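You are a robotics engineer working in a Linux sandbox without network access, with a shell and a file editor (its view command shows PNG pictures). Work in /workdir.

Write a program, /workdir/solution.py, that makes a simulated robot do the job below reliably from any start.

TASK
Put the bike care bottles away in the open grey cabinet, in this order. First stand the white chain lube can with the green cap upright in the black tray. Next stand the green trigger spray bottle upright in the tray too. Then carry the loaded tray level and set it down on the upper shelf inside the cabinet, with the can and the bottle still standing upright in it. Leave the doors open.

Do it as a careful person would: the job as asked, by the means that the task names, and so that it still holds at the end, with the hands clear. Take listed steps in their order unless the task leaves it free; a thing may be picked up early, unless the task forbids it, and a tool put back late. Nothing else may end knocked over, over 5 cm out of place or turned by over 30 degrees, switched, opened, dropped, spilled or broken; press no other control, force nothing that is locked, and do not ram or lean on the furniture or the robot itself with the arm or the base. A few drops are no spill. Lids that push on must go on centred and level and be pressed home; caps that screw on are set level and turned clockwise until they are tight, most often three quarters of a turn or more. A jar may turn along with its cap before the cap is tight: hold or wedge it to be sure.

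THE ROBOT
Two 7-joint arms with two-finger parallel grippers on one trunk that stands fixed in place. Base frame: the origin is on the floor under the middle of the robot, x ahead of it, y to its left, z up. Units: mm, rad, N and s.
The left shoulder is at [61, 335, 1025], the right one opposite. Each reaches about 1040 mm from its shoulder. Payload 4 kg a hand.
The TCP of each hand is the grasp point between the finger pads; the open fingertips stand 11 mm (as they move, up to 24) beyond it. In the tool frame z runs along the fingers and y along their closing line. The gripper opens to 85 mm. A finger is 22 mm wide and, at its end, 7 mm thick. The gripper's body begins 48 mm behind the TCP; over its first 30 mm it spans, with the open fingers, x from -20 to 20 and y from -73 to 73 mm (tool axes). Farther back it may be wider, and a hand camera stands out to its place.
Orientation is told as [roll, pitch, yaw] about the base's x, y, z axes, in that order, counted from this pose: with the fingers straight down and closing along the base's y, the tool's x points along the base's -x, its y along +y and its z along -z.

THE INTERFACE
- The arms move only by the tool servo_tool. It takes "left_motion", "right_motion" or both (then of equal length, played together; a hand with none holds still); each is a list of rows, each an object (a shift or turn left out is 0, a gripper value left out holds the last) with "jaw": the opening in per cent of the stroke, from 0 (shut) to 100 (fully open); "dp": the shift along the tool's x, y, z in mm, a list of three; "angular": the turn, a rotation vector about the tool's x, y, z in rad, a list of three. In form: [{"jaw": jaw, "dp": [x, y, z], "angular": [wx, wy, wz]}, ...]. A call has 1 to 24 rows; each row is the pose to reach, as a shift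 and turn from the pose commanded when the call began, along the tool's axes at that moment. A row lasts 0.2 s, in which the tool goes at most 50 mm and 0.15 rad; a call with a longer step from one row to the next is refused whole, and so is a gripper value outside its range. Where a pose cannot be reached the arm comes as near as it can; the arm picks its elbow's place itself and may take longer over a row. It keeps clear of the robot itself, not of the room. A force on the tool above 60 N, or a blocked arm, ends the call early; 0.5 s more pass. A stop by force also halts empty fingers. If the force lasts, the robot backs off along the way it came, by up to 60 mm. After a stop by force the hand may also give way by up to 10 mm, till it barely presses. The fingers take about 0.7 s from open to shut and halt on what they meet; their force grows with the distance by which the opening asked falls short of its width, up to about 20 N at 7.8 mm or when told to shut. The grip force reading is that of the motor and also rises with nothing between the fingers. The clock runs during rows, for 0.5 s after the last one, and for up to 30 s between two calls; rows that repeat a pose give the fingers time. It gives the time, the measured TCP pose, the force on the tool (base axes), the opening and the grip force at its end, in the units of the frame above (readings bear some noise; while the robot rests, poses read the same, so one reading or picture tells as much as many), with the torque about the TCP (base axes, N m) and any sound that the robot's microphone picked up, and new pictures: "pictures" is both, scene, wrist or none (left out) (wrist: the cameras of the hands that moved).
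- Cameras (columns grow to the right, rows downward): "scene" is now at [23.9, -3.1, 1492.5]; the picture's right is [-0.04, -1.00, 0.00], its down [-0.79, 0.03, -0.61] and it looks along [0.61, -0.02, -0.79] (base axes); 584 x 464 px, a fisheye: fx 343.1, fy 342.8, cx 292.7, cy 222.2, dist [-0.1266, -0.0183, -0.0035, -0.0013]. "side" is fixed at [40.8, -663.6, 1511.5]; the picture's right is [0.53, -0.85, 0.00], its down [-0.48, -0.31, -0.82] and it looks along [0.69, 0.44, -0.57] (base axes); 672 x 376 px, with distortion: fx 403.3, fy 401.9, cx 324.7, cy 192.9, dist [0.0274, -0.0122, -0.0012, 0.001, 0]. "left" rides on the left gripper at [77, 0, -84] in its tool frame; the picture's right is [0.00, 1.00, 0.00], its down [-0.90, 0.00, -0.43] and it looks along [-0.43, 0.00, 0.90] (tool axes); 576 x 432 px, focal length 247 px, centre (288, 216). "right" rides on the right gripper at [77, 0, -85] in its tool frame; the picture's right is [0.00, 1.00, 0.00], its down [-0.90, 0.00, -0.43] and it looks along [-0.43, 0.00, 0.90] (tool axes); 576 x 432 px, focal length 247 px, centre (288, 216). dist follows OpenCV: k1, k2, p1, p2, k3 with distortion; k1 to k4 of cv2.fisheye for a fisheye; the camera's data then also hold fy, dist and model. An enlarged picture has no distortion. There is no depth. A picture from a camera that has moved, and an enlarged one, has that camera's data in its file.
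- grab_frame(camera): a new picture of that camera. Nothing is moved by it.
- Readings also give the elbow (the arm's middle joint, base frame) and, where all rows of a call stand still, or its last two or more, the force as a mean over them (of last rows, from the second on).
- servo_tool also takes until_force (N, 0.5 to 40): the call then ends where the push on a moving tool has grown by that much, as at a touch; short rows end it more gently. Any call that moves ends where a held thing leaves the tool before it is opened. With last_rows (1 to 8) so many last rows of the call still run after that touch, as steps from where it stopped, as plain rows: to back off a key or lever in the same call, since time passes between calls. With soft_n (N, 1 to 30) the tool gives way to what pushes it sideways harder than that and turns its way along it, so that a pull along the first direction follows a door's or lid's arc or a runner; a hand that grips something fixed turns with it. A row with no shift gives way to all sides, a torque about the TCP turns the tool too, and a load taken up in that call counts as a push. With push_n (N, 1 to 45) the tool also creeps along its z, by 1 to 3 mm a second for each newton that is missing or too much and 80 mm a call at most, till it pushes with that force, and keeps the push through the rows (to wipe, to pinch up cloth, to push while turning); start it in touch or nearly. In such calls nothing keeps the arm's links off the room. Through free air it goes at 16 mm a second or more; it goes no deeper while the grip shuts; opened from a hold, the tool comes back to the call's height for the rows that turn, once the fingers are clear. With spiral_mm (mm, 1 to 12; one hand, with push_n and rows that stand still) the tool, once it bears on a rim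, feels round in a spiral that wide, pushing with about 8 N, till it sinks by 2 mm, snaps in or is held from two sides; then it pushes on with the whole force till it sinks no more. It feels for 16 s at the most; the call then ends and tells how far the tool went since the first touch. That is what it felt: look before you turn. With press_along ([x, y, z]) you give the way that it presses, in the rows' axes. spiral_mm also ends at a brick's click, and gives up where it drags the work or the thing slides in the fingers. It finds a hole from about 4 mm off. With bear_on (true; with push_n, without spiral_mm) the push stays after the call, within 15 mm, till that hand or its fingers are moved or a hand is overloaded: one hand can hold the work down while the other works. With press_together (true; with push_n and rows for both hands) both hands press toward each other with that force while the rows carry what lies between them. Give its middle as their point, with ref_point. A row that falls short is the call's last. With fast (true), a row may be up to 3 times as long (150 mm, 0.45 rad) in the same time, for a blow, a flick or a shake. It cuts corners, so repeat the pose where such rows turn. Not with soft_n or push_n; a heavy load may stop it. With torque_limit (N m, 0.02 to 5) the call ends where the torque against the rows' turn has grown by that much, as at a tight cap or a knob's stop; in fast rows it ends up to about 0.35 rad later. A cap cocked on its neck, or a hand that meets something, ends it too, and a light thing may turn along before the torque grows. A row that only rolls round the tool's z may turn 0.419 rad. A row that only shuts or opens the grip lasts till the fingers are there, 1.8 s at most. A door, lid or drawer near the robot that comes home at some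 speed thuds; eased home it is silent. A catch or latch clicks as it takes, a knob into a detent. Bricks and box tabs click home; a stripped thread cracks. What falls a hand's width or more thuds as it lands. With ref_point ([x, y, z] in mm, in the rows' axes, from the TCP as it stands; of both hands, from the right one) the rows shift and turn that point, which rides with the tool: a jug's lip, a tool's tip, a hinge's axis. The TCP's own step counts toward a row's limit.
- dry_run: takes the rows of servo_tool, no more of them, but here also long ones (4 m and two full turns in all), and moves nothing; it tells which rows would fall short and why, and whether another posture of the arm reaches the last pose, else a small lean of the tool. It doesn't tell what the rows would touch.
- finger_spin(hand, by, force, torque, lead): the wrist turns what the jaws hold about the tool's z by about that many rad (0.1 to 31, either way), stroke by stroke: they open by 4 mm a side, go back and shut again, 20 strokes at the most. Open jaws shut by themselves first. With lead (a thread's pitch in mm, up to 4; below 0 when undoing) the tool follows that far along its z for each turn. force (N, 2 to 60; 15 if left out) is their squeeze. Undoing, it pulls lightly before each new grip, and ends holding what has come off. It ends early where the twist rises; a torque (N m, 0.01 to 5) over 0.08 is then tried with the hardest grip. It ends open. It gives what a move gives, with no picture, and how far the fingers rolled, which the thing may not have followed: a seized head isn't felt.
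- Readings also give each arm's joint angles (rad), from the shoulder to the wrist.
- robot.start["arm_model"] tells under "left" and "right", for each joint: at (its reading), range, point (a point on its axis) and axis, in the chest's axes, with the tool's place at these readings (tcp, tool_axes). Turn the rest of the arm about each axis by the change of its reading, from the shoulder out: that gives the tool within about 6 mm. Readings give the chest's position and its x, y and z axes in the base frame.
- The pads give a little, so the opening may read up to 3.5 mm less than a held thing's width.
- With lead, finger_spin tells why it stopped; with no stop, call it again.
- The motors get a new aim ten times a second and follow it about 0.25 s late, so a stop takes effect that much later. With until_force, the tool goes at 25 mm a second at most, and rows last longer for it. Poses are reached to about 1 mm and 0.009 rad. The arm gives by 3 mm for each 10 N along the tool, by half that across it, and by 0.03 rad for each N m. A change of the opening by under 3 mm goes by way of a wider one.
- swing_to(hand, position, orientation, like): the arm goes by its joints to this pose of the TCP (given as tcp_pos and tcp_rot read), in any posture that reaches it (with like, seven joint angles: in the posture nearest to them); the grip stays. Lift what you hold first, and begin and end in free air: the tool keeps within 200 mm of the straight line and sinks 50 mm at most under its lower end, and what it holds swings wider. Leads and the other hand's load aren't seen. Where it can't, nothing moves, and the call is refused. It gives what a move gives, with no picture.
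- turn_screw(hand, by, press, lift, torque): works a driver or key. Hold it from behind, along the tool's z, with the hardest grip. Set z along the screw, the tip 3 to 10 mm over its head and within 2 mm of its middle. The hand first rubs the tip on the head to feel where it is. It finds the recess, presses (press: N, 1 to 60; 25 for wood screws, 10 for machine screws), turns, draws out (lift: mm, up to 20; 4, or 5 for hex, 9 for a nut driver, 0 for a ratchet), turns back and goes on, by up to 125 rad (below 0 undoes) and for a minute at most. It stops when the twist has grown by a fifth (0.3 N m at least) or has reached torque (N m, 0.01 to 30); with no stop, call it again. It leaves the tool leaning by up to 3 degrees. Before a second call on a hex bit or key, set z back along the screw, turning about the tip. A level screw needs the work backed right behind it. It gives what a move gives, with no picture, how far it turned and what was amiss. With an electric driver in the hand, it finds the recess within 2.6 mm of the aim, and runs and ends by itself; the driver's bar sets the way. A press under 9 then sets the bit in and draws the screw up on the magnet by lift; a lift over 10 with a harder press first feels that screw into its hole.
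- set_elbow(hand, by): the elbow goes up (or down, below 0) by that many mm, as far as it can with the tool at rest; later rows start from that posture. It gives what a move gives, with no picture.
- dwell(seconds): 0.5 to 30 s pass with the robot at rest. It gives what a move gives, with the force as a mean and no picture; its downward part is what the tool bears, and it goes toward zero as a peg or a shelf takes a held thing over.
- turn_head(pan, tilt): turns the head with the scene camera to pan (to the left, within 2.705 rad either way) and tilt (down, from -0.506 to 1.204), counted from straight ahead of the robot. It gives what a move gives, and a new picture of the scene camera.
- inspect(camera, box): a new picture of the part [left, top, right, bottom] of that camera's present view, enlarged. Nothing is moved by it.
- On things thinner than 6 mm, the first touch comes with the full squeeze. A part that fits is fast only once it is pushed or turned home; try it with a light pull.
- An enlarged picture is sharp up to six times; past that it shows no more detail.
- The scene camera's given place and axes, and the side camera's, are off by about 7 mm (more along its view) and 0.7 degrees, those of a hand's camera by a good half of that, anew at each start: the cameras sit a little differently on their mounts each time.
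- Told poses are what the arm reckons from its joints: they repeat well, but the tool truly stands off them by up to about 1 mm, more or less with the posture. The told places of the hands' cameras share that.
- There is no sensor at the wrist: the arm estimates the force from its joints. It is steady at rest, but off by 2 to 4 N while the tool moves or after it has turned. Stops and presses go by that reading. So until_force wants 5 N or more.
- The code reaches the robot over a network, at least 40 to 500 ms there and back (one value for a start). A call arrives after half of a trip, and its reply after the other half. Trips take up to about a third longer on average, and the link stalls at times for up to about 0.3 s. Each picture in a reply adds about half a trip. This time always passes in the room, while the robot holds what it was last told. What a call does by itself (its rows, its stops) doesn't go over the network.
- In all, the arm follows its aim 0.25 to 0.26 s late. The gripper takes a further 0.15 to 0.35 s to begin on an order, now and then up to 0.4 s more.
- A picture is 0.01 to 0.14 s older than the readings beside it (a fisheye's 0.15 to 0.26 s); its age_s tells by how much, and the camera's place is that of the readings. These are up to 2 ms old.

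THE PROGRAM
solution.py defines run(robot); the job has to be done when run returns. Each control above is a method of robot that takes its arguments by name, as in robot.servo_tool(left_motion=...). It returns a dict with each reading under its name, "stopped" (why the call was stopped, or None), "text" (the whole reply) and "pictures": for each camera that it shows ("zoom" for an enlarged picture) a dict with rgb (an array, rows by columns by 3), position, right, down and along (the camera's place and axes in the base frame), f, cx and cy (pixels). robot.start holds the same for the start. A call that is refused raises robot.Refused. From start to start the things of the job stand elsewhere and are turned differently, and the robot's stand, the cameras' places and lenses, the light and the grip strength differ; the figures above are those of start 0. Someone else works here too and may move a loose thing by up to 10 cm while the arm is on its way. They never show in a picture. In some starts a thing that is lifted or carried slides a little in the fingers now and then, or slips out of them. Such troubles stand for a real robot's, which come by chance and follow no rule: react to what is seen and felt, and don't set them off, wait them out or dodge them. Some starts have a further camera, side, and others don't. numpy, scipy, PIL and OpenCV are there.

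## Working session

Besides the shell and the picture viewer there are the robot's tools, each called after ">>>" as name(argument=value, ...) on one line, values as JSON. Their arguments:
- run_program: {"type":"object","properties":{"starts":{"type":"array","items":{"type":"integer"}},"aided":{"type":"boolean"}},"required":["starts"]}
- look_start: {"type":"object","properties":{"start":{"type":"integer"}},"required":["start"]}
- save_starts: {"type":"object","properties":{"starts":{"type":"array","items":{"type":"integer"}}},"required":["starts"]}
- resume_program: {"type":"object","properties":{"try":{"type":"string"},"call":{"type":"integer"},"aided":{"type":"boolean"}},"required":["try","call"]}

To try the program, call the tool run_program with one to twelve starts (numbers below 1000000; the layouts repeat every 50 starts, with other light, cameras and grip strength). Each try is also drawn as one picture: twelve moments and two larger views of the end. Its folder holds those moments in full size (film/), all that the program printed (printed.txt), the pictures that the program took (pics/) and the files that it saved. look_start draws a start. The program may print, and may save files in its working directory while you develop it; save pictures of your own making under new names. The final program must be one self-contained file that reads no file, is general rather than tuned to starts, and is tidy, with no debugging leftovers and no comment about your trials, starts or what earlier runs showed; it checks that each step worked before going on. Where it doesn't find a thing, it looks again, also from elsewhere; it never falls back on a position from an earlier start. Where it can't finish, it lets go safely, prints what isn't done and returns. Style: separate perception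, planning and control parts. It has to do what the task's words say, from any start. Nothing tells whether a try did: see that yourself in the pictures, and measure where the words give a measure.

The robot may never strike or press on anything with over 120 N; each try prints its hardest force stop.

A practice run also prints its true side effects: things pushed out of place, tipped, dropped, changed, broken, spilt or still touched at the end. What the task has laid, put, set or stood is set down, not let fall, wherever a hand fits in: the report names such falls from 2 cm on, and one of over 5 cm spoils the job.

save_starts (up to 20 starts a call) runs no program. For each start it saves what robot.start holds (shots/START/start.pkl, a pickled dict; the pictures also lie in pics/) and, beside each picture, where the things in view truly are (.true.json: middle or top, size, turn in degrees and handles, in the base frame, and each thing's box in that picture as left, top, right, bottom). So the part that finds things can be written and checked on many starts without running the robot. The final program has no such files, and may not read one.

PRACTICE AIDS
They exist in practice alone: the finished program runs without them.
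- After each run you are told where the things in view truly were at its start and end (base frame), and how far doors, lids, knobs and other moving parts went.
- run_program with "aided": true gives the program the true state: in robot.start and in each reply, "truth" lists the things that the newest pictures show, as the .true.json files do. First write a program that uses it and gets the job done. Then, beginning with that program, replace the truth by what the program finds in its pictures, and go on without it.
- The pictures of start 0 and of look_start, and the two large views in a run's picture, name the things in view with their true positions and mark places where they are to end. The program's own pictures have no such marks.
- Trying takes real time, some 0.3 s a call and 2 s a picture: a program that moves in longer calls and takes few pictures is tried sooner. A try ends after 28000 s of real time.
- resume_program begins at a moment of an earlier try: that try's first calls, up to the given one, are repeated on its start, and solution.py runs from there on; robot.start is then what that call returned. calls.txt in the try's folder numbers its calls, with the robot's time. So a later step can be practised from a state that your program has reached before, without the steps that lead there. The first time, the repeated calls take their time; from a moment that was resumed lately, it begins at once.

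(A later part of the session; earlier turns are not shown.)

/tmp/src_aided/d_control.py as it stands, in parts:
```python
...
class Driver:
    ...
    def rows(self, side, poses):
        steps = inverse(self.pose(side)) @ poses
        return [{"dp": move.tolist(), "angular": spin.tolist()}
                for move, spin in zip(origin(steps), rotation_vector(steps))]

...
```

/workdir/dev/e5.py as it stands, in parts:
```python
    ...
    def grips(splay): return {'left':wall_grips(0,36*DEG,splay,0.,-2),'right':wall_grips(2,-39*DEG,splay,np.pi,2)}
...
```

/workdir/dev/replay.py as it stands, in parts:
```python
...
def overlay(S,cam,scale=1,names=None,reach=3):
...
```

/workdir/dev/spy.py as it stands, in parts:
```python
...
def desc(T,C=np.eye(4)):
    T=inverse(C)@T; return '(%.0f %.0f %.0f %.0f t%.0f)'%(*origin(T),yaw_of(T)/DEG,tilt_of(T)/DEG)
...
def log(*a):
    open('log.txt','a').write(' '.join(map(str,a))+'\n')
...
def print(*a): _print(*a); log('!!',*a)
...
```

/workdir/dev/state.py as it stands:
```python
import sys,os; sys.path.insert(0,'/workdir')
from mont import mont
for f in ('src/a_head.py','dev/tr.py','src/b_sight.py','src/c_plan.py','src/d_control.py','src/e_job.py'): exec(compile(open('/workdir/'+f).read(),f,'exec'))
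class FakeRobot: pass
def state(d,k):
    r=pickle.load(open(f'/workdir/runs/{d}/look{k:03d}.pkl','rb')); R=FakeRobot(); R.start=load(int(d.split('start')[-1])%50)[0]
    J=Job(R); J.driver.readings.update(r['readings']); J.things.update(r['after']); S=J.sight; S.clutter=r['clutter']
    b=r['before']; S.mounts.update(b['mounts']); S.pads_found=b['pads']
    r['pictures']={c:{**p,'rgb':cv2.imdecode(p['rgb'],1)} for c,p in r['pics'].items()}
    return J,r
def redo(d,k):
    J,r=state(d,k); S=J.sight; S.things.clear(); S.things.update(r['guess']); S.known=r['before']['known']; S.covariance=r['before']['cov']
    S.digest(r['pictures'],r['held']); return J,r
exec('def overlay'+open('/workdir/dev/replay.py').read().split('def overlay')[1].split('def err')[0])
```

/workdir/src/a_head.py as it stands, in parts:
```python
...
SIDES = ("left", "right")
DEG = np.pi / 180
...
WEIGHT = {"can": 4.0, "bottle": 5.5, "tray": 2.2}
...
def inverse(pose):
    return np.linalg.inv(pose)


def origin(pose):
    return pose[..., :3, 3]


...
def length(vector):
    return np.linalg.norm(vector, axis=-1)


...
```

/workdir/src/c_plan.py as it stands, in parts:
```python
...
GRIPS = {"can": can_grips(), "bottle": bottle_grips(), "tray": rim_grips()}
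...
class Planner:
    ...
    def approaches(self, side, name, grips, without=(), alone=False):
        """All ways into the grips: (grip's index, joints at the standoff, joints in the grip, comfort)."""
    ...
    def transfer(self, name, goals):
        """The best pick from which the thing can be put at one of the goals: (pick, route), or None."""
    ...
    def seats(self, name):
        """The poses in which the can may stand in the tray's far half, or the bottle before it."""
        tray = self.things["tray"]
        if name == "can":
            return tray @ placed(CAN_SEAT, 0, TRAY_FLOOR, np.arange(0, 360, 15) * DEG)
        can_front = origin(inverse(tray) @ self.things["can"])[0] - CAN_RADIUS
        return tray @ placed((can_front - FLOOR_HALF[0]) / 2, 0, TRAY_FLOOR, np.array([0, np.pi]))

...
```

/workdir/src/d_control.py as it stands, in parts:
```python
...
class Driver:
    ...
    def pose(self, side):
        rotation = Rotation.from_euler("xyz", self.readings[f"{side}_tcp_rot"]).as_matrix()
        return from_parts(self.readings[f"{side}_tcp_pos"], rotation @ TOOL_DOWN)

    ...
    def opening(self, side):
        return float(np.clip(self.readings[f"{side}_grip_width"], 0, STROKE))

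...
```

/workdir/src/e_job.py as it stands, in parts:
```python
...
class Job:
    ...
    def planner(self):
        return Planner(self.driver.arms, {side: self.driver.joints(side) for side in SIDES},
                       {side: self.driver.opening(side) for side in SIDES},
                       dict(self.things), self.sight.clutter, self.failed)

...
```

```bash
cd /workdir; cat > dev/lg.sh <<'E'
#!/bin/sh
sed 's/cab([^)]*) [0-9.]* //; s/ [0-9.]*s w / w /' /workdir/runs/$1/log.txt | cut -c1-150 | grep -v '^   transfer.*s (' | sed -n "${2:-1,\$}p"
E
chmod +x dev/lg.sh; dev/lg.sh 032_start135
```

```text
  1 t3 w 85 85 tra(290 -84 900 84 t0) 0.92 bot(90 -200 900 -16 t0) 0.92 can(62 334 900 0 t0) 0.91
> survey
  2 t28 w 85 85 tra(289 -83 900 85 t0) 0.95 bot(89 -198 900 -17 t0) 0.90 can(60 336 900 -0 t0) 0.93
   carry 3.7s ('0.39', '(133 -55 482 0 t0)')
   carry 3.4s ('0.40', '(133 -55 482 0 t0)')
   carry 4.1s ('0.39', '(133 -55 482 0 t0)')
   carry 4.1s ('0.40', '(133 -55 482 0 t0)')
   carry 3.2s ('0.45', '(133 -40 482 0 t0)')
   carry 3.2s ('0.42', '(133 -55 482 0 t0)')
   carry 3.7s ('0.47', '(133 -40 482 0 t0)')
   carry 4.4s ('0.39', '(133 -55 482 0 t0)')
   carry 4.4s ('0.41', '(133 -55 482 0 t0)')
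   carry 4.3s ('0.40', '(133 -55 482 0 t0)')
   loading_place 58.1s (105 -0 900 15 t0)
> move tray
  3 t65 w 85 34 tra(288 -82 900 84 t0) 0.95 bot(89 -198 900 -16 t0) 0.81 can(60 336 900 -0 t0) 0.94
  4 t67 w 85 34 tra(289 -82 900 84 t0) 0.95 bot(89 -198 900 -16 t0) 0.76 can(60 336 900 -0 t0) 0.94
  5 t69 w 85 34 tra(288 -82 900 84 t0) 0.97 bot(89 -198 900 -16 t0) 0.84 can(61 336 900 -0 t0) 0.94
> take tray
  6 t72 w 85 34 tra(288 -82 900 84 t0) 0.95 bot(89 -198 900 -17 t0) 0.83 can(60 336 900 -0 t0) 0.94
  7 t74 w 85 34 tra(288 -82 901 84 t0) 0.92 bot(89 -198 900 -17 t0) 0.85 can(61 336 900 -0 t0) 0.94
  8 t78 w 85 4 tra*(291 -82 915 85 t1) 0.90 bot(89 -198 900 -17 t0) 0.85 can(61 336 900 -0 t0) 0.94
  9 t83 w 85 4 tra*(106 -2 912 15 t2) 0.85 bot(90 -197 900 -17 t0) 0.88 can(61 336 900 -0 t0) 0.93
 10 t85 w 85 4 tra*(105 0 914 15 t0) 0.85 bot(90 -197 900 -17 t0) 0.87 can(61 336 900 -0 t0) 0.94
 11 t89 w 85 4 tra*(105 1 899 15 t1) 0.86 bot(90 -197 901 -17 t0) 0.84 can(61 337 900 -0 t0) 0.94
> release
> survey
 12 t104 w 85 85 tra(102 1 900 15 t0) 0.87 bot(89 -197 901 -17 t0) 0.89 can(60 337 900 -0 t0) 0.72
> move can
 13 t108 w 85 85 tra(102 1 900 15 t0) 0.89 bot(89 -197 901 -16 t0) 0.90 can(60 337 900 -0 t0) 0.72
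 14 t111 w 85 85 tra(102 1 900 14 t0) 0.88 bot(89 -197 901 -16 t0) 0.90 can(61 337 900 -0 t0) 0.71
 15 t114 w 85 85 tra(102 1 900 15 t0) 0.82 bot(89 -197 901 -16 t0) 0.89 can(61 337 900 -0 t0) 0.73
> take can
 16 t117 w 85 85 tra(102 1 900 15 t0) 0.79 bot(89 -197 901 -16 t0) 0.89 can(61 337 900 -0 t0) 0.73
 17 t120 w 85 85 tra(102 1 900 14 t0) 0.69 bot(89 -196 901 -16 t0) 0.86 can(61 337 900 -0 t0) 0.73
 18 t124 w 65 85 tra(102 1 900 15 t0) 0.72 bot(89 -196 901 -16 t0) 0.85 can*(60 337 927 -0 t0) 0.83
 19 t128 w 65 85 tra(103 1 900 14 t0) 0.76 bot(89 -197 901 -16 t0) 0.88 can*(106 165 902 -0 t5) 0.74
!!    slid can 63 look 19
!! Setback: the can is slipping out of the fingers.
> let_go
 20 t132 w 85 85 tra(103 1 900 13 t0) 0.75 bot(89 -197 901 -16 t0) 0.90 can(102 180 900 -0 t0) 0.75
> survey
 21 t138 w 85 85 tra(101 1 900 15 t0) 0.87 bot(89 -197 901 -16 t0) 0.88 can(98 187 901 -0 t0) 0.82
> move can
 22 t148 w 85 85 tra(102 2 900 15 t0) 0.90 bot(89 -198 901 -15 t0) 0.84 can(97 188 901 -0 t0) 0.95
 23 t151 w 85 85 tra(102 1 900 15 t0) 0.90 bot(89 -197 901 -15 t0) 0.84 can(98 187 901 -0 t0) 0.96
 24 t154 w 85 85 tra(103 1 900 14 t0) 0.92 bot(89 -196 901 -15 t0) 0.84 can(98 187 901 -0 t0) 0.96
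> take can
 25 t157 w 85 85 tra(103 2 900 14 t0) 0.91 bot(89 -196 901 -15 t0) 0.83 can(98 187 901 -0 t0) 0.96
 26 t160 w 85 85 tra(102 4 900 15 t0) 0.87 bot(89 -197 901 -15 t0) 0.82 can(97 187 900 -0 t0) 0.92
 27 t164 w 85 66 tra(102 4 900 15 t0) 0.84 bot(89 -197 901 -15 t0) 0.84 can*(98 186 927 -0 t0) 0.93
 28 t167 w 85 66 tra(101 2 900 15 t0) 0.85 bot(89 -197 901 -15 t0) 0.80 can*(107 153 963 -0 t0) 0.93
 29 t170 w 85 66 tra(102 1 900 15 t0) 0.91 bot(90 -197 901 -16 t0) 0.83 can*(147 15 962 -0 t0) 0.92
 30 t179 w 85 66 tra(101 1 900 15 t0) 0.94 bot(89 -196 901 -16 t0) 0.78 can*(147 15 904 -0 t0) 0.93
> release
> survey
 31 t193 w 85 85 tra(101 1 900 14 t0) 0.92 bot(88 -196 901 -15 t0) 0.85 can(148 16 904 -0 t0) 0.96
> move bottle
 32 t206 w 85 85 tra(102 1 900 14 t0) 0.92 bot(88 -197 901 -16 t0) 0.82 can(148 15 904 -0 t0) 0.95
 33 t208 w 85 85 tra(102 -1 900 16 t0) 0.90 bot(88 -198 901 -15 t0) 0.84 can(148 15 904 -0 t0) 0.95
 34 t210 w 85 85 tra(102 1 900 15 t0) 0.85 bot(88 -198 901 -15 t0) 0.83 can(148 15 904 -0 t0) 0.95
> take bottle
 35 t214 w 85 85 tra(102 1 900 14 t0) 0.89 bot(88 -198 901 -15 t0) 0.83 can(148 15 904 -0 t0) 0.95
 36 t216 w 85 85 tra(101 1 900 14 t0) 0.94 bot(88 -198 901 -14 t0) 0.85 can(148 15 904 -0 t0) 0.95
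 37 t221 w 85 62 tra(101 1 900 15 t0) 0.94 bot*(88 -198 929 -15 t0) 0.81 can(148 15 904 -0 t0) 0.95
   stopped servo_tool stopped in row 5 (right hand): the held thing left the tool; the commanded pose is now the measured one
!! Setback: a move ended early (stopped in row 5 (right hand): the held thing left the tool; the commanded pose is now the measured one).
> let_go
 38 t225 w 85 32 tra(102 1 900 15 t0) 0.92 bot(91 -170 900 -9 t0) 0.75 can(148 15 904 -0 t0) 0.95
> survey
   sound ['heard: thud']
 39 t244 w 85 85 tra(108 143 900 -39 t0) 0.73 bot(91 -170 900 -10 t0) -0.00 can(148 15 904 -0 t0) -0.02
 40 t262 w 85 85 tra(108 143 900 -39 t0) 0.91 bot(91 -170 900 -10 t0) 0.01 can(148 15 904 -0 t0) -0.00
 41 t275 w 85 85 tra(109 143 900 -39 t0) 0.67 bot(91 -170 900 -9 t0) -0.01 can(148 15 904 -0 t0) -0.00
!! Stopping: the can and the bottle cannot be found standing on the cabinet.
!! Not done: the can is not seen standing in the tray; the bottle is not seen standing in the tray; the tray is not seen on the shelf.
```

View /workdir/runs/032_start135/film.png

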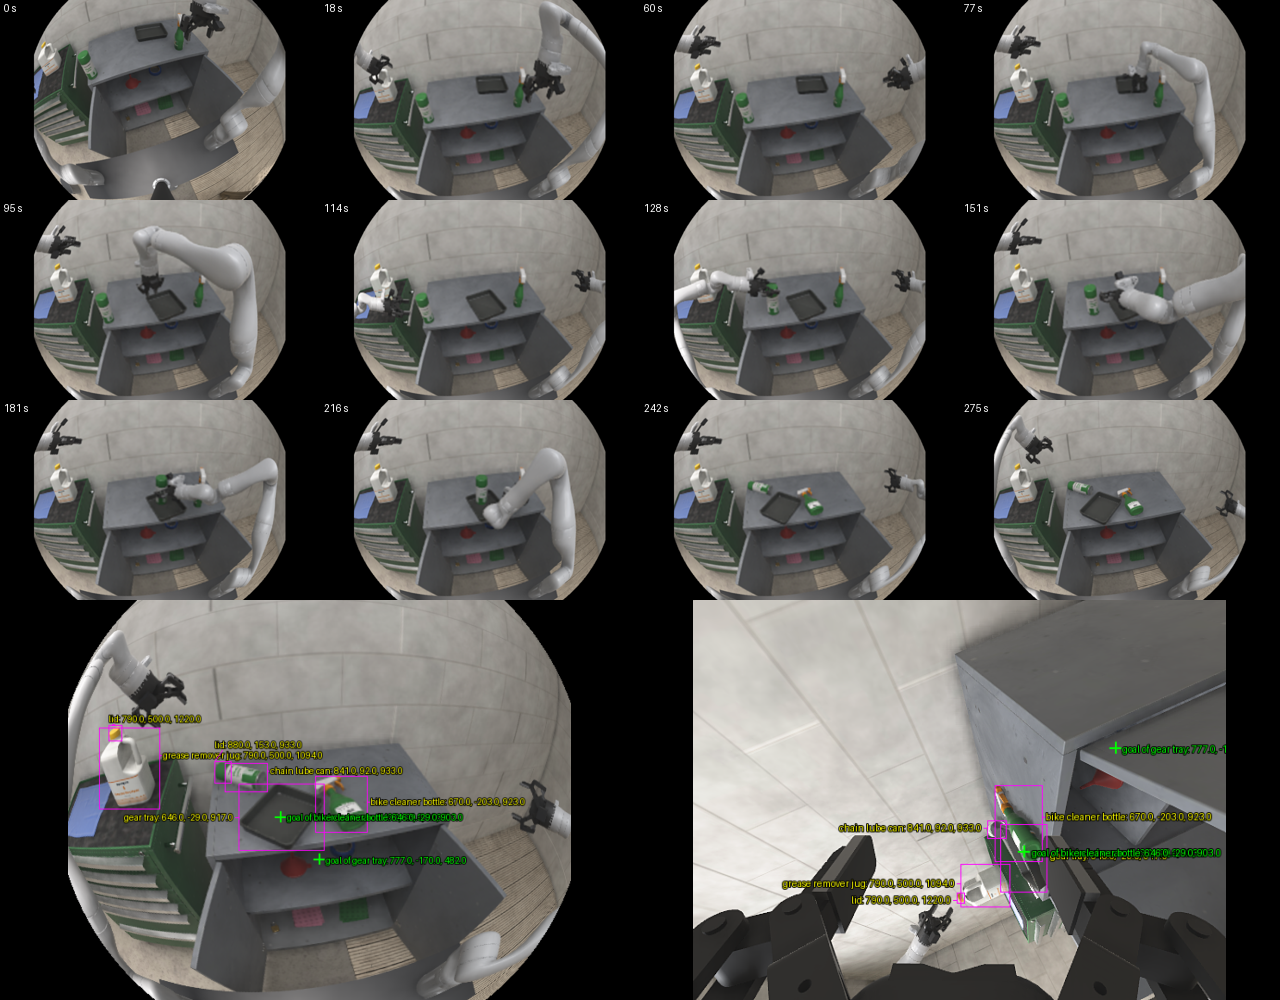

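```bash
cd /workdir && dev/lg.sh 032_start111; echo; dev/lg.sh 032_start113 | head -75; tail -22 runs/032_start111/calls.txt | tr '\n' ';'
```

```text
  1 t3 w 85 85 tra(254 -84 900 83 t0) 0.93 bot(88 -219 900 85 t0) 0.77 can(330 195 900 -0 t0) 0.77
> survey
  2 t27 w 85 85 tra(253 -83 900 84 t0) 0.93 bot(89 -219 900 85 t0) 0.86 can(329 195 900 -0 t0) 0.96
   carry 1.1s ('0.64', '(133 20 482 -0 t0)')
   loading_place 2.9s (105 40 900 -0 t0)
> move tray
  3 t39 w 85 34 tra(253 -84 900 84 t0) 0.89 bot(89 -219 900 85 t0) 0.79 can(329 195 900 -0 t0) 0.95
  4 t43 w 85 34 tra(253 -83 900 84 t0) 0.94 bot(89 -219 900 85 t0) 0.82 can(329 195 900 -0 t0) 0.95
  5 t45 w 85 34 tra(252 -83 900 84 t0) 0.97 bot(89 -219 900 86 t0) 0.81 can(329 195 900 -0 t0) 0.95
> take tray
  6 t48 w 85 34 tra(234 -23 900 83 t0) 0.97 bot(89 -219 900 86 t0) 0.81 can(329 195 900 -0 t0) 0.95
!! Setback: the tray is no longer where it was.
> let_go
  7 t54 w 85 26 tra(234 -22 900 83 t0) 0.96 bot(89 -219 900 86 t0) 0.81 can(329 195 900 -0 t0) 0.95
> survey
  8 t67 w 85 85 tra(234 -23 900 83 t0) 0.96 bot(89 -218 900 85 t0) 0.81 can(329 195 900 -0 t0) 0.95
   carry 1.8s ('0.63', '(133 125 482 0 t0)')
   loading_place 3.7s (105 40 900 0 t0)
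> move tray
  9 t77 w 34 85 tra(234 -23 901 83 t0) 0.88 bot(89 -218 900 85 t0) 0.82 can(329 197 900 -0 t0) 0.94
 10 t79 w 34 85 tra(234 -22 901 83 t0) 0.91 bot(88 -218 900 85 t0) 0.81 can(328 197 900 -0 t0) 0.54
 11 t82 w 34 85 tra(234 -23 901 82 t0) 0.94 bot(88 -218 900 85 t0) 0.83 can(329 194 900 -0 t0) 0.40
> take tray
 12 t85 w 34 85 tra(234 -23 901 83 t0) 0.95 bot(89 -218 900 85 t0) 0.83 can(329 194 900 -0 t0) 0.00

  1 t3 w 85 85 tra(163 -97 900 -90 t0) 0.87 bot(333 -84 900 -162 t0) 0.92 can(313 324 900 0 t0) 0.91
> survey
  2 t27 w 85 85 tra(163 -96 900 -90 t0) 0.95 bot(331 -83 900 -162 t0) 0.90 can(310 323 900 0 t0) 0.96
   carry 2.6s ('0.58', '(133 125 482 -0 t0)')
   carry 1.5s ('0.85', '(154 35 482 -10 t0)')
   loading_place 8.2s (105 -20 900 -0 t0)
> move tray
  3 t40 w 85 34 tra(162 -96 900 -90 t0) 0.90 bot(331 -83 900 -162 t0) 0.90 can(310 323 900 0 t0) 0.95
  4 t43 w 85 34 tra(162 -97 900 -90 t0) 0.93 bot(331 -84 900 -162 t0) 0.90 can(309 323 900 0 t0) 0.95
  5 t45 w 85 34 tra(162 -96 900 -90 t0) 0.93 bot(331 -83 900 -162 t0) 0.90 can(309 323 900 0 t0) 0.95
> take tray
  6 t47 w 85 34 tra(164 -26 900 -90 t0) 0.93 bot(331 -83 900 -162 t0) 0.90 can(309 323 900 0 t0) 0.95
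!! Setback: the tray is no longer where it was.
> let_go
  7 t52 w 85 26 tra(163 -26 900 -90 t0) 0.93 bot(331 -83 900 -162 t0) 0.90 can(309 323 900 0 t0) 0.95
> survey
  8 t62 w 85 85 tra(164 -26 900 -90 t0) 0.93 bot(331 -83 900 -162 t0) 0.89 can(309 323 900 0 t0) 0.95
   carry 1.1s ('0.57', '(133 65 482 0 t0)')
   carry 2.6s ('0.85', '(154 35 482 -10 t0)')
   loading_place 9.2s (105 -20 900 0 t0)
> move tray
  9 t77 w 34 85 tra(164 -26 900 90 t0) 0.86 bot(332 -83 900 -162 t0) 0.89 can(310 324 900 0 t0) 0.88
 10 t80 w 34 85 tra(164 -27 900 90 t0) 0.88 bot(331 -83 900 -162 t0) 0.88 can(310 326 900 0 t0) 0.80
 11 t82 w 34 85 tra(164 -27 900 90 t0) 0.88 bot(331 -83 901 -162 t0) 0.90 can(310 327 900 0 t0) 0.80
> take tray
 12 t84 w 34 85 tra(164 -27 900 90 t0) 0.89 bot(331 -83 901 -162 t0) 0.90 can(310 325 900 0 t0) 0.86
 13 t86 w 34 85 tra(164 -27 900 90 t0) 0.86 bot(331 -83 901 -162 t0) 0.87 can(309 324 900 0 t0) 0.90
 14 t90 w 4 85 tra*(167 -26 915 91 t2) 0.82 bot(331 -83 901 -162 t0) 0.89 can(309 324 900 0 t0) 0.88
 15 t96 w 4 85 tra*(106 -19 913 179 t1) 0.88 bot(332 -83 901 -162 t0) 0.89 can(310 324 900 0 t0) 0.92
 16 t99 w 4 85 tra*(106 -20 899 179 t2) 0.90 bot(332 -83 901 -162 t0) 0.89 can(310 324 900 0 t0) 0.92
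> release
> survey
 17 t120 w 85 85 tra(103 -19 901 179 t0) 0.91 bot(331 -83 901 -163 t0) 0.90 can(310 324 900 0 t0) 0.95
> move can
 18 t126 w 85 85 tra(103 -19 901 -1 t0) 0.85 bot(331 -83 901 -162 t0) 0.89 can(310 324 900 0 t0) 0.94
 19 t130 w 85 85 tra(103 -19 900 -1 t0) 0.87 bot(331 -83 901 -162 t0) 0.90 can(310 324 900 0 t0) 0.95
 20 t132 w 85 85 tra(103 -19 900 -1 t0) 0.87 bot(331 -83 901 -162 t0) 0.90 can(310 324 900 0 t0) 0.95
> take can
 21 t135 w 85 85 tra(103 -19 900 -1 t0) 0.87 bot(331 -83 901 -162 t0) 0.89 can(310 324 900 0 t0) 0.95
 22 t138 w 85 85 tra(103 -19 900 -1 t0) 0.87 bot(331 -83 901 -162 t0) 0.89 can(310 325 900 0 t0) 0.94
 23 t142 w 66 85 tra(103 -19 900 -1 t0) 0.87 bot(331 -83 901 -163 t0) 0.89 can*(309 325 928 -0 t0) 0.93
 24 t146 w 66 85 tra(104 -19 901 -1 t0) 0.83 bot(331 -83 901 -162 t0) 0.91 can*(218 127 962 -1 t1) 0.93
 25 t149 w 66 85 tra(103 -19 900 -0 t0) 0.82 bot(331 -83 901 -162 t0) 0.86 can*(149 -20 963 -1 t0) 0.90
 26 t158 w 66 85 tra(103 -19 901 -0 t0) 0.82 bot(331 -83 901 -162 t0) 0.87 can*(150 -20 905 -1 t0) 0.83
> release
> survey
 27 t175 w 85 85 tra(102 -19 901 -1 t0) 0.92 bot(331 -83 901 -162 t0) 0.89 can(151 -22 904 -1 t0) 0.84
> move bottle
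 28 t179 w 85 85 tra(103 -19 900 -1 t0) 0.97 bot(331 -83 901 -163 t0) 0.92 can(151 -22 904 -1 t0) 0.84
 29 t182 w 85 85 tra(102 -18 901 -1 t0) 0.91 bot(331 -83 901 -163 t0) 0.93 can(150 -22 904 -1 t0) 0.82
 30 t184 w 85 85 tra(102 -18 901 -1 t0) 0.89 bot(330 -82 901 -163 t0) 0.93 can(150 -22 904 -1 t0) 0.78
> take bottle
 31 t187 w 85 85 tra(102 -18 901 -1 t0) 0.88 bot(330 -82 901 -163 t0) 0.93 can(151 -22 904 -1 t0) 0.80
 32 t190 w 85 85 tra(102 -18 901 -1 t0) 0.91 bot(330 -82 901 -163 t0) 0.87 can(151 -22 904 -1 t0) 0.89
 33 t194 w 85 67 tra(103 -18 901 -1 t0) 0.91 bot*(333 -80 928 -158 t1) 0.88 can(151 -22 904 -1 t0) 0.93
!! Setback: there is no way on with the bottle.
> let_go
 34 t200 w 85 85 tra(102 -18 901 -1 t0) 0.91 bot(333 -80 901 -158 t0) 0.89 can(151 -22 904 -1 t0) 0.88
> survey
 35 t207 w 85 85 tra(101 -18 901 -1 t0) 0.98 bot(332 -79 901 -158 t0) 0.90 can(150 -22 904 -1 t0) 0.80
> move bottle
   transfer 0.3s None
!! Setback: no grip is found by which to move the bottle.
> let_go
 36 t207 w 85 85 tra(102 -18 901 -1 t0) 0.98 bot(332 -79 901 -158 t0) 0.91 can(150 -22 904 -1 t0) 0.82
> survey
 37 t207 w 85 85 tra(102 -18 901 -1 t0) 0.98 bot(332 -79 901 -158 t0) 0.91 can(150 -22 904 -1 t0) 0.81
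> move bottle
   transfer 0.3s None
!! Setback: no grip is found by which to move the bottle.
> let_go
 38 t207 w 85 85 tra(101 -18 901 -1 t0) 0.98 bot(332 -79 901 -158 t0) 0.91 can(150 -22 904 -1 t0) 0.82
> survey
 39 t207 w 85 85 tra(102 -18 901 -1 t0) 0.98 bot(332 -79 901 -158 t0) 0.91 can(150 -22 904 -1 t0) 0.82
> move bottle
43 67.2 s grab_frame;44 73.6 s servo_tool;45 77.0 s swing_to;46 77.2 s inspect;47 77.3 s grab_frame;48 77.5 s grab_frame;49 79.4 s swing_to;50 79.5 s inspect;51 79.7 s grab_frame;52 79.8 s grab_frame;53 81.9 s swing_to;54 82.0 s inspect;55 82.2 s grab_frame;56 82.3 s grab_frame;57 84.9 s servo_tool;58 85.0 s inspect;59 85.1 s grab_frame;60 85.3 s grab_frame;61 87.7 s servo_tool;62 87.8 s inspect;63 88.0 s grab_frame;64 88.1 s grab_frame;
```

View /workdir/runs/032_start111/film.png

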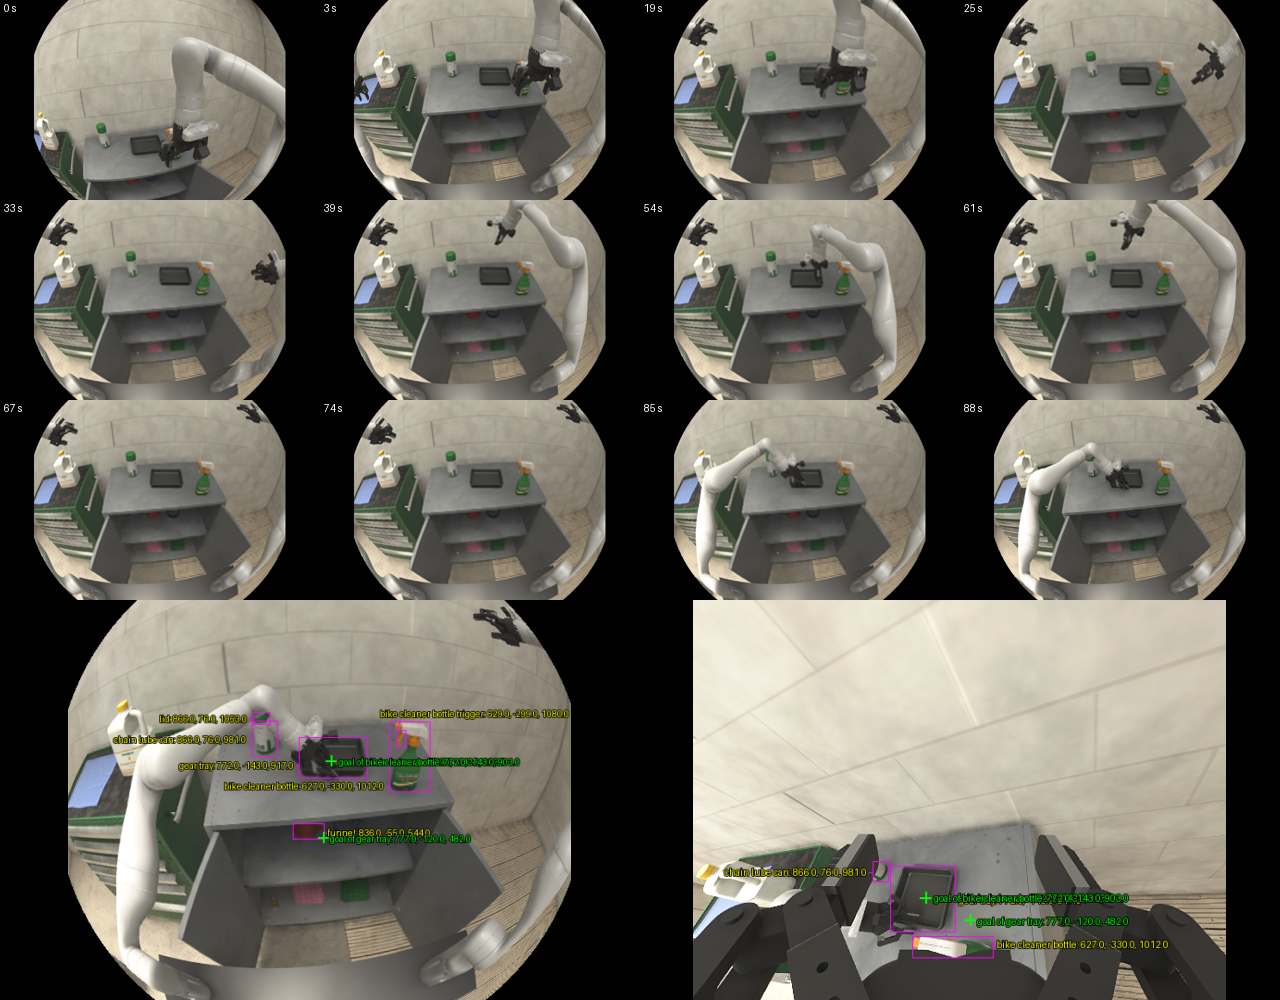

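```bash
cd /workdir && export OMP_NUM_THREADS=1 OPENBLAS_NUM_THREADS=1 && grep -n 'transfer' runs/032_start113/log.txt | head -18 | tr '\n' ';'; echo; cat > /tmp/o2.py <<'E'
exec(open('/workdir/dev/state.py').read())
for k in (27,35):
    J,r=state('032_start113',k); P=J.planner(); name='bottle'; grips=GRIPS[name]
    for side in SIDES:
        index,ready,holding,comfort=P.approaches(side,name,grips)
        az=[(round(np.degrees(np.arctan2(*(inverse(P.cabinet)@P.things[name]@grips.tools[i])[1::-1,2]))),round(np.degrees(np.arcsin(-grips.tools[i][2,2]))),round(comfort[index==i].max(),2)) for i in np.unique(index)]
        print(k,side,[(a,b,float(c)) for a,b,c in az])
    pl=P.transfer(name,P.seats(name)); print(pl and (pl[0].side,pl[1].comfort,[desc(p,P.cabinet) for p in pl[1].poses]))
E
python /tmp/o2.py; for s in 114 116 137 112; do echo == $s; dev/lg.sh 032_start$s | grep -B2 -A3 '!!' | cut -c1-130 | sed 's/ t0)/)/g' | head -42; done
```

```text
4:   transfer 0.5s ('tray', 'right', '1.00');5:   transfer 1.3s ('can', 'left', '1.00');6:   transfer 0.5s ('bottle', 'right', '0.53');8:   transfer 0.4s ('tray', 'right', '1.00');9:   transfer 1.1s ('can', 'left', '1.00');10:   transfer 0.3s ('bottle', 'right', '0.62');14:   transfer 0.4s ('tray', 'right', '1.00');25:   transfer 0.7s ('tray', 'left', '1.00');26:   transfer 1.6s ('can', 'left', '1.00');27:   transfer 0.6s ('bottle', 'right', '0.52');29:   transfer 0.6s ('tray', 'left', '1.00');30:   transfer 1.7s ('can', 'left', '1.00');31:   transfer 0.4s ('bottle', 'right', '0.62');35:   transfer 0.7s ('tray', 'left', '1.00');49:   transfer 1.5s ('can', 'left', '1.00');64:   transfer 0.5s ('bottle', 'right', '0.60');78:   transfer 0.3s None;85:   transfer 0.3s None;
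27 left []
27 right [(40, 10, 1.0), (48, 10, 1.0), (55, 10, 1.0), (55, 16, 1.0), (63, 10, 0.68), (63, 16, 0.63), (63, 23, 0.54)]
('right', np.float64(0.6045861921621212), ['(330.7 -82.7 900.9 -162.4)', '(330.7 -82.7 962.5 -162.4)', '(257.3 -137.9 962.5 -166.1)', '(83.2 -98.5 962.5 -177.3)', '(40.6 -17.1 962.5 179.0)', '(66.0 -18.3 962.5 179.0)', '(66.0 -18.3 904.4 179.0)'])
35 left []
35 right [(45, 10, 1.0), (52, 10, 1.0), (60, 10, 0.86), (60, 16, 0.81)]
None
== 114
  8 t57 w 85 4 tra*(337 7 916 -72) 0.66 bot(159 -298 900 156) 0.83 can(123 188 900 -0) 0.95
  9 t63 w 85 4 tra*(106 17 902 -1 t1) 0.89 bot(160 -299 900 156) 0.86 can(123 188 900 -0) 0.95
!!    slid tray 13 look 9
!! Setback: the tray is slipping out of the fingers.
> let_go
 10 t67 w 85 26 tra(108 18 900 -0) 0.90 bot(159 -300 900 155) 0.86 can(123 188 900 -0) 0.95
> survey
--
 18 t113 w 65 85 tra(109 15 901 0) 0.83 bot(158 -297 901 155) 0.80 can*(127 165 961 -0) 0.93
 19 t117 w 65 85 tra(108 16 900 -1) 0.87 bot(158 -297 901 155) 0.81 can*(156 16 958 -0) 0.94
!!    slid can 5 look 19
 20 t120 w 65 85 tra(108 16 900 -0) 0.88 bot(158 -297 901 155) 0.81 can*(155 16 962 -1) 0.94
 21 t129 w 65 85 tra(108 16 900 -1) 0.85 bot(159 -297 901 155) 0.80 can*(155 16 905 -1) 0.95
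> release
--
> move bottle
   swing off 0.63 right from [-1.12, 0.5, -1.06, 0.61, -0.18, 1.26, 0.14] like [-0.49, 0.4, -0.66, 1.06, -0.46, 0.36, 0.11] got [-
!! Setback: a swing went astray (None).
> let_go
 23 t149 w 85 85 tra(108 17 900 -1) 0.96 bot(158 -297 901 155) 0.90 can(156 15 904 -1) 0.95
> survey
--
 29 t183 w 85 85 tra(107 17 901 -1) 0.96 bot(158 -298 901 155) 0.86 can(156 16 904 -1) 0.95
 30 t189 w 85 47 tra(107 17 901 -1) 0.95 bot*(158 -298 902 143 t1) 0.66 can(156 15 904 -1) 0.95
!!    slid bottle 26 look 30
!! The bottle slid in the fingers; gripping it again.
 31 t194 w 85 85 tra(107 18 901 -0) 0.95 bot(157 -296 900 143) 0.74 can(156 16 904 -1) 0.95
 32 t197 w 85 85 tra(107 18 901 -0) 0.96 bot(157 -297 900 144) 0.85 can(156 16 904 -1) 0.95
 33 t202 w 85 47 tra(107 18 901 -0) 0.96 bot*(156 -294 902 142 t4) 0.50 can(156 16 904 -1) 0.95
!!    slid bottle 25 look 33
!! The bottle slid in the fingers; gripping it again.
 34 t207 w 85 85 tra(107 18 901 -0) 0.95 bot(148 -286 900 141) 0.65 can(156 16 904 -1) 0.95
 35 t212 w 85 85 tra(107 18 901 -0) 0.96 bot(147 -286 901 142) 0.84 can(156 16 904 -1) 0.95
!! Setback: the bottle is no longer where it was.
> let_go
 36 t212 w 85 85 tra(107 18 901 -0) 0.96 bot(147 -286 901 141) 0.84 can(156 16 904 -1) 0.95
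> survey
--
> withdraw
 60 t379 w 26 26 tra(158 79 483 10) 0.82 bot(121 73 486 -169) 0.67 can(204 87 487 10) 0.60
!! The loaded tray stands on the upper shelf.
== 116
  7 t51 w 34 85 tra(149 106 900 -53) 0.81 can(70 310 900 -0) 0.85 bot(320 -280 900 151) 0.87
  8 t54 w 4 85 tra*(145 104 918 -52 t1) 0.69 can(70 310 900 -0) 0.86 bot(320 -280 900 151) 0.86
!!    slid tray -5 look 8
  9 t58 w 4 85 tra*(109 61 906 -1 t3) 0.94 can(71 311 900 -0) 0.83 bot(320 -280 900 151) 0.86
!!    slid tray 9 look 9
 10 t60 w 4 85 tra*(105 60 913 1 t1) 0.89 can(71 311 900 -0) 0.85 bot(321 -280 900 151) 0.86
 11 t64 w 4 85 tra*(105 59 901 0 t1) 0.95 can(71 311 900 -0) 0.82 bot(321 -281 900 151) 0.86
> release
--
 18 t99 w 66 85 tra(105 59 900 1) 0.81 can*(70 309 927 -0) 0.93 bot(320 -281 900 152) 0.87
 19 t103 w 66 85 tra(106 59 900 1) 0.88 can*(105 205 901 0) 0.82 bot(320 -281 900 151) 0.89
!!    slid can 62 look 19
!! Setback: the can is slipping out of the fingers.
> let_go
 20 t107 w 85 85 tra(106 59 900 1) 0.89 can(108 208 900 0) 0.86 bot(320 -281 900 151) 0.89
> survey
--
 26 t127 w 85 85 tra(105 59 900 1) 0.91 can(108 208 900 0) 0.95 bot(320 -281 901 150) 0.85
 27 t132 w 85 65 tra(106 59 900 1) 0.89 can*(108 207 906 -0) 0.90 bot(319 -281 901 150) 0.89
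!!    slid can 22 look 27
!! The can slid in the fingers; gripping it again.
 28 t136 w 85 85 tra(105 60 900 1) 0.90 can(107 208 900 0) 0.93 bot(319 -281 901 150) 0.89
 29 t138 w 85 85 tra(105 59 900 1) 0.91 can(107 208 900 0) 0.95 bot(319 -281 901 150) 0.86
 30 t142 w 85 65 tra(105 60 900 1) 0.89 can*(107 207 928 0) 0.95 bot(319 -281 901 150) 0.89
--
> bear
 55 t282 w 5 7 tra*(-153 37 862 46 t1) 0.58 can*(-119 73 865 46 t1) 0.84 bot*(-178 13 866 -133 t1) 0.72
!!    slid tray 9 look 55
 56 t286 w 5 6 tra*(-98 33 582 22 t1) 0.52 can*(-52 52 587 22) 0.00 bot*(-130 20 586 -156) 0.68
> release
 57 t298 w 26 26 tra(151 18 482 -12) 0.73 can(198 11 486 -11) 0.61 bot(115 25 486 171) 0.61
> withdraw
 58 t303 w 26 26 tra(150 18 482 -11) 0.80 can(198 11 486 -11) 0.66 bot(115 25 486 170) 0.71
!! The loaded tray stands on the upper shelf.
== 137
  4 t64 w 85 34 tra(279 49 900 7) 0.92 bot(228 -301 900 -25) 0.80 can(240 246 900 -0) 0.94
  5 t66 w 85 34 tra(291 -9 900 7) 0.77 bot(230 -302 900 -24) 0.65 can(241 246 900 -0) 0.95
!! Setback: the tray is no longer where it was.
> let_go
  6 t74 w 85 26 tra(291 -8 900 7) 0.91 bot(231 -302 900 -24) 0.63 can(241 246 900 -0) 0.95
> survey
--
 22 t185 w 85 85 tra(165 40 900 -1) 0.93 bot(228 -301 901 -23) 0.81 can(240 246 900 -0) 0.91
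 23 t189 w 66 85 tra(165 40 900 -0) 0.93 bot(228 -301 901 -23) 0.81 can*(240 247 904 0) 0.86
!!    slid can 24 look 23
!! The can slid in the fingers; gripping it again.
 24 t193 w 85 85 tra(165 40 901 -0) 0.95 bot(228 -301 901 -23) 0.81 can(239 247 900 0) 0.85
 25 t196 w 85 85 tra(165 40 901 -0) 0.91 bot(228 -301 901 -23) 0.81 can(239 247 900 0) 0.91
 26 t200 w 66 85 tra(165 40 901 -0) 0.95 bot(228 -301 901 -23) 0.81 can*(239 248 928 0) 0.91
--
 37 t258 w 85 50 tra(163 42 901 0) 0.96 bot*(228 -300 929 -23 t1) 0.90 can(212 38 904 -0) 0.94
   stopped servo_tool stopped in row 10 (right hand): the held thing left the tool; the commanded pose is now the measured one
!! Setback: a move ended early (stopped in row 10 (right hand): the held thing left the tool; the commanded pose is now the measur
> let_go
 38 t263 w 85 26 tra(164 42 901 -0) 0.92 bot(209 -236 901 -30) 0.73 can(213 38 904 -0) 0.94
> survey
--
 59 t391 w 6 6 tra*(-100 125 926 13 t1) 0.75 bot*(-136 119 929 13) 0.83 can*(-53 132 929 13) 0.78
 60 t396 w 6 6 tra*(-126 140 706 15 t1) 0.41 bot*(-162 131 710 15 t1) 0.49 can*(-79 149 708 15 t1) 0.00
!!    slid tray 7 look 60
 61 t400 w 6 5 tra*(-61 6 551 4 t1) 0.65 bot*(-97 4 554 4 t1) 0.44 can*(-13 5 555 4 t1) 0.00
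!!    slid tray -6 look 61
> release
 62 t411 w 26 26 tra(136 -41 483 -0) 0.72 bot(99 -41 487 -8) 0.42 can(183 -44 487 0) 0.65
> withdraw
 63 t416 w 26 26 tra(135 -41 483 -0) 0.64 bot(98 -39 487 -1) 0.70 can(184 -45 487 0) 0.73
!! The loaded tray stands on the upper shelf.
== 112
  8 t57 w 4 85 bot(317 -114 900 -174) 0.89 can(84 16 900 -0) 0.95 tra*(355 50 915 79 t1) 0.68
  9 t62 w 4 85 bot(317 -114 900 -174) 0.89 can(82 16 900 -0) 0.95 tra*(102 195 899 1 t1) 0.88
!!    slid tray 15 look 9
 10 t65 w 4 85 bot(317 -114 900 -174) 0.89 can(82 16 900 -0) 0.95 tra*(102 195 899 1 t1) 0.88
> release
> survey
--
> withdraw
 45 t272 w 26 26 bot(125 70 486 169) 0.73 can(207 57 487 -10) 0.73 tra(159 62 483 -10) 0.76
!! The loaded tray stands on the upper shelf.
```

```bash
cd /workdir && export OMP_NUM_THREADS=1 OPENBLAS_NUM_THREADS=1 && cat > dev/see.py <<'E'
"""python dev/see.py RUN cam scale looks... -> v/o1.png"""
exec(open('/workdir/dev/state.py').read())
from PIL import Image
d,cams,scale=sys.argv[1],sys.argv[2].split(','),float(sys.argv[3]); rows=[]
for cam in cams:
    ims=[]
    for k in sys.argv[4:]:
        J,r=redo(d,int(k)); ims.append(overlay(J.sight,cam,scale))
        if cam!='scene':
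            for n in WEIGHT:
                h=inverse(J.things[n])@J.driver.pose(cam)
                if length(origin(h))<170: print(k,cam,n,'tcp',origin(h),'az %.0f dip %.0f'%(np.arctan2(h[1,2],h[0,2])/DEG,-np.arcsin(h[2,2])/DEG),'w %.1f'%J.driver.opening(cam),'F',J.driver.readings[cam+'_contact_force'],J.driver.readings[cam+'_finger_force'])
    rows.append(np.hstack(ims))
w=max(r.shape[1] for r in rows)
Image.fromarray(np.vstack([np.pad(r,((0,0),(0,w-r.shape[1]),(0,0))) for r in rows])).save('/workdir/v/o1.png')
E
python dev/see.py 032_start114 right 0.7 29 30 33; dev/lg.sh 032_start114 | sed -n '/ 37 t/,/carry_tray/p' | cut -c1-120
```

```text
29 right bottle tcp [ 2.41 -1.01 78.84] az 158 dip 10 w 85.0 F [-3.0, 3.5, 3.0] 0.1
30 right bottle tcp [  0.67  -0.27 105.45] az 170 dip 11 w 47.2 F [-2.9, 3.2, -2.9] 40.7
33 right bottle tcp [ -6.47   1.56 102.66] az 171 dip 14 w 46.8 F [0.6, -1.4, 0.8] 39.2
 37 t231 w 85 85 tra(108 17 901 -1 t0) 0.92 bot(148 -286 901 141 t0) 0.83 can(155 16 904 -1 t0) 0.96
> move bottle
 38 t241 w 85 85 tra(107 17 901 -0 t0) 0.96 bot(148 -286 901 143 t0) 0.90 can(156 15 904 -1 t0) 0.94
 39 t246 w 85 85 tra(107 17 901 -0 t0) 0.95 bot(148 -288 901 143 t0) 0.91 can(155 16 904 -1 t0) 0.94
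 40 t248 w 85 85 tra(107 17 901 0 t0) 0.93 bot(147 -287 901 143 t0) 0.85 can(156 16 904 -1 t0) 0.95
> take bottle
 41 t252 w 85 85 tra(107 18 901 -0 t0) 0.95 bot(147 -287 901 143 t0) 0.85 can(156 16 904 -1 t0) 0.95
 42 t255 w 85 85 tra(107 18 901 -0 t0) 0.95 bot(147 -286 901 143 t0) 0.82 can(156 16 904 -1 t0) 0.95
 43 t260 w 85 58 tra(107 18 901 -0 t0) 0.95 bot*(146 -287 929 139 t1) 0.78 can(155 16 904 -1 t0) 0.95
 44 t264 w 85 58 tra(107 18 901 -0 t0) 0.91 bot*(94 -127 963 160 t1) 0.82 can(155 16 904 -1 t0) 0.95
 45 t268 w 85 58 tra(107 18 901 -0 t0) 0.91 bot*(70 19 962 -180 t1) 0.76 can(154 16 904 -1 t0) 0.92
 46 t278 w 85 58 tra(107 18 901 -0 t0) 0.93 bot*(69 18 905 -180 t1) 0.84 can(155 16 904 -1 t0) 0.94
> release
> survey
 47 t298 w 85 85 tra(108 16 901 -1 t0) 0.94 bot(70 18 904 -179 t0) 0.88 can(154 16 904 -1 t0) 0.95
> carry_tray
```

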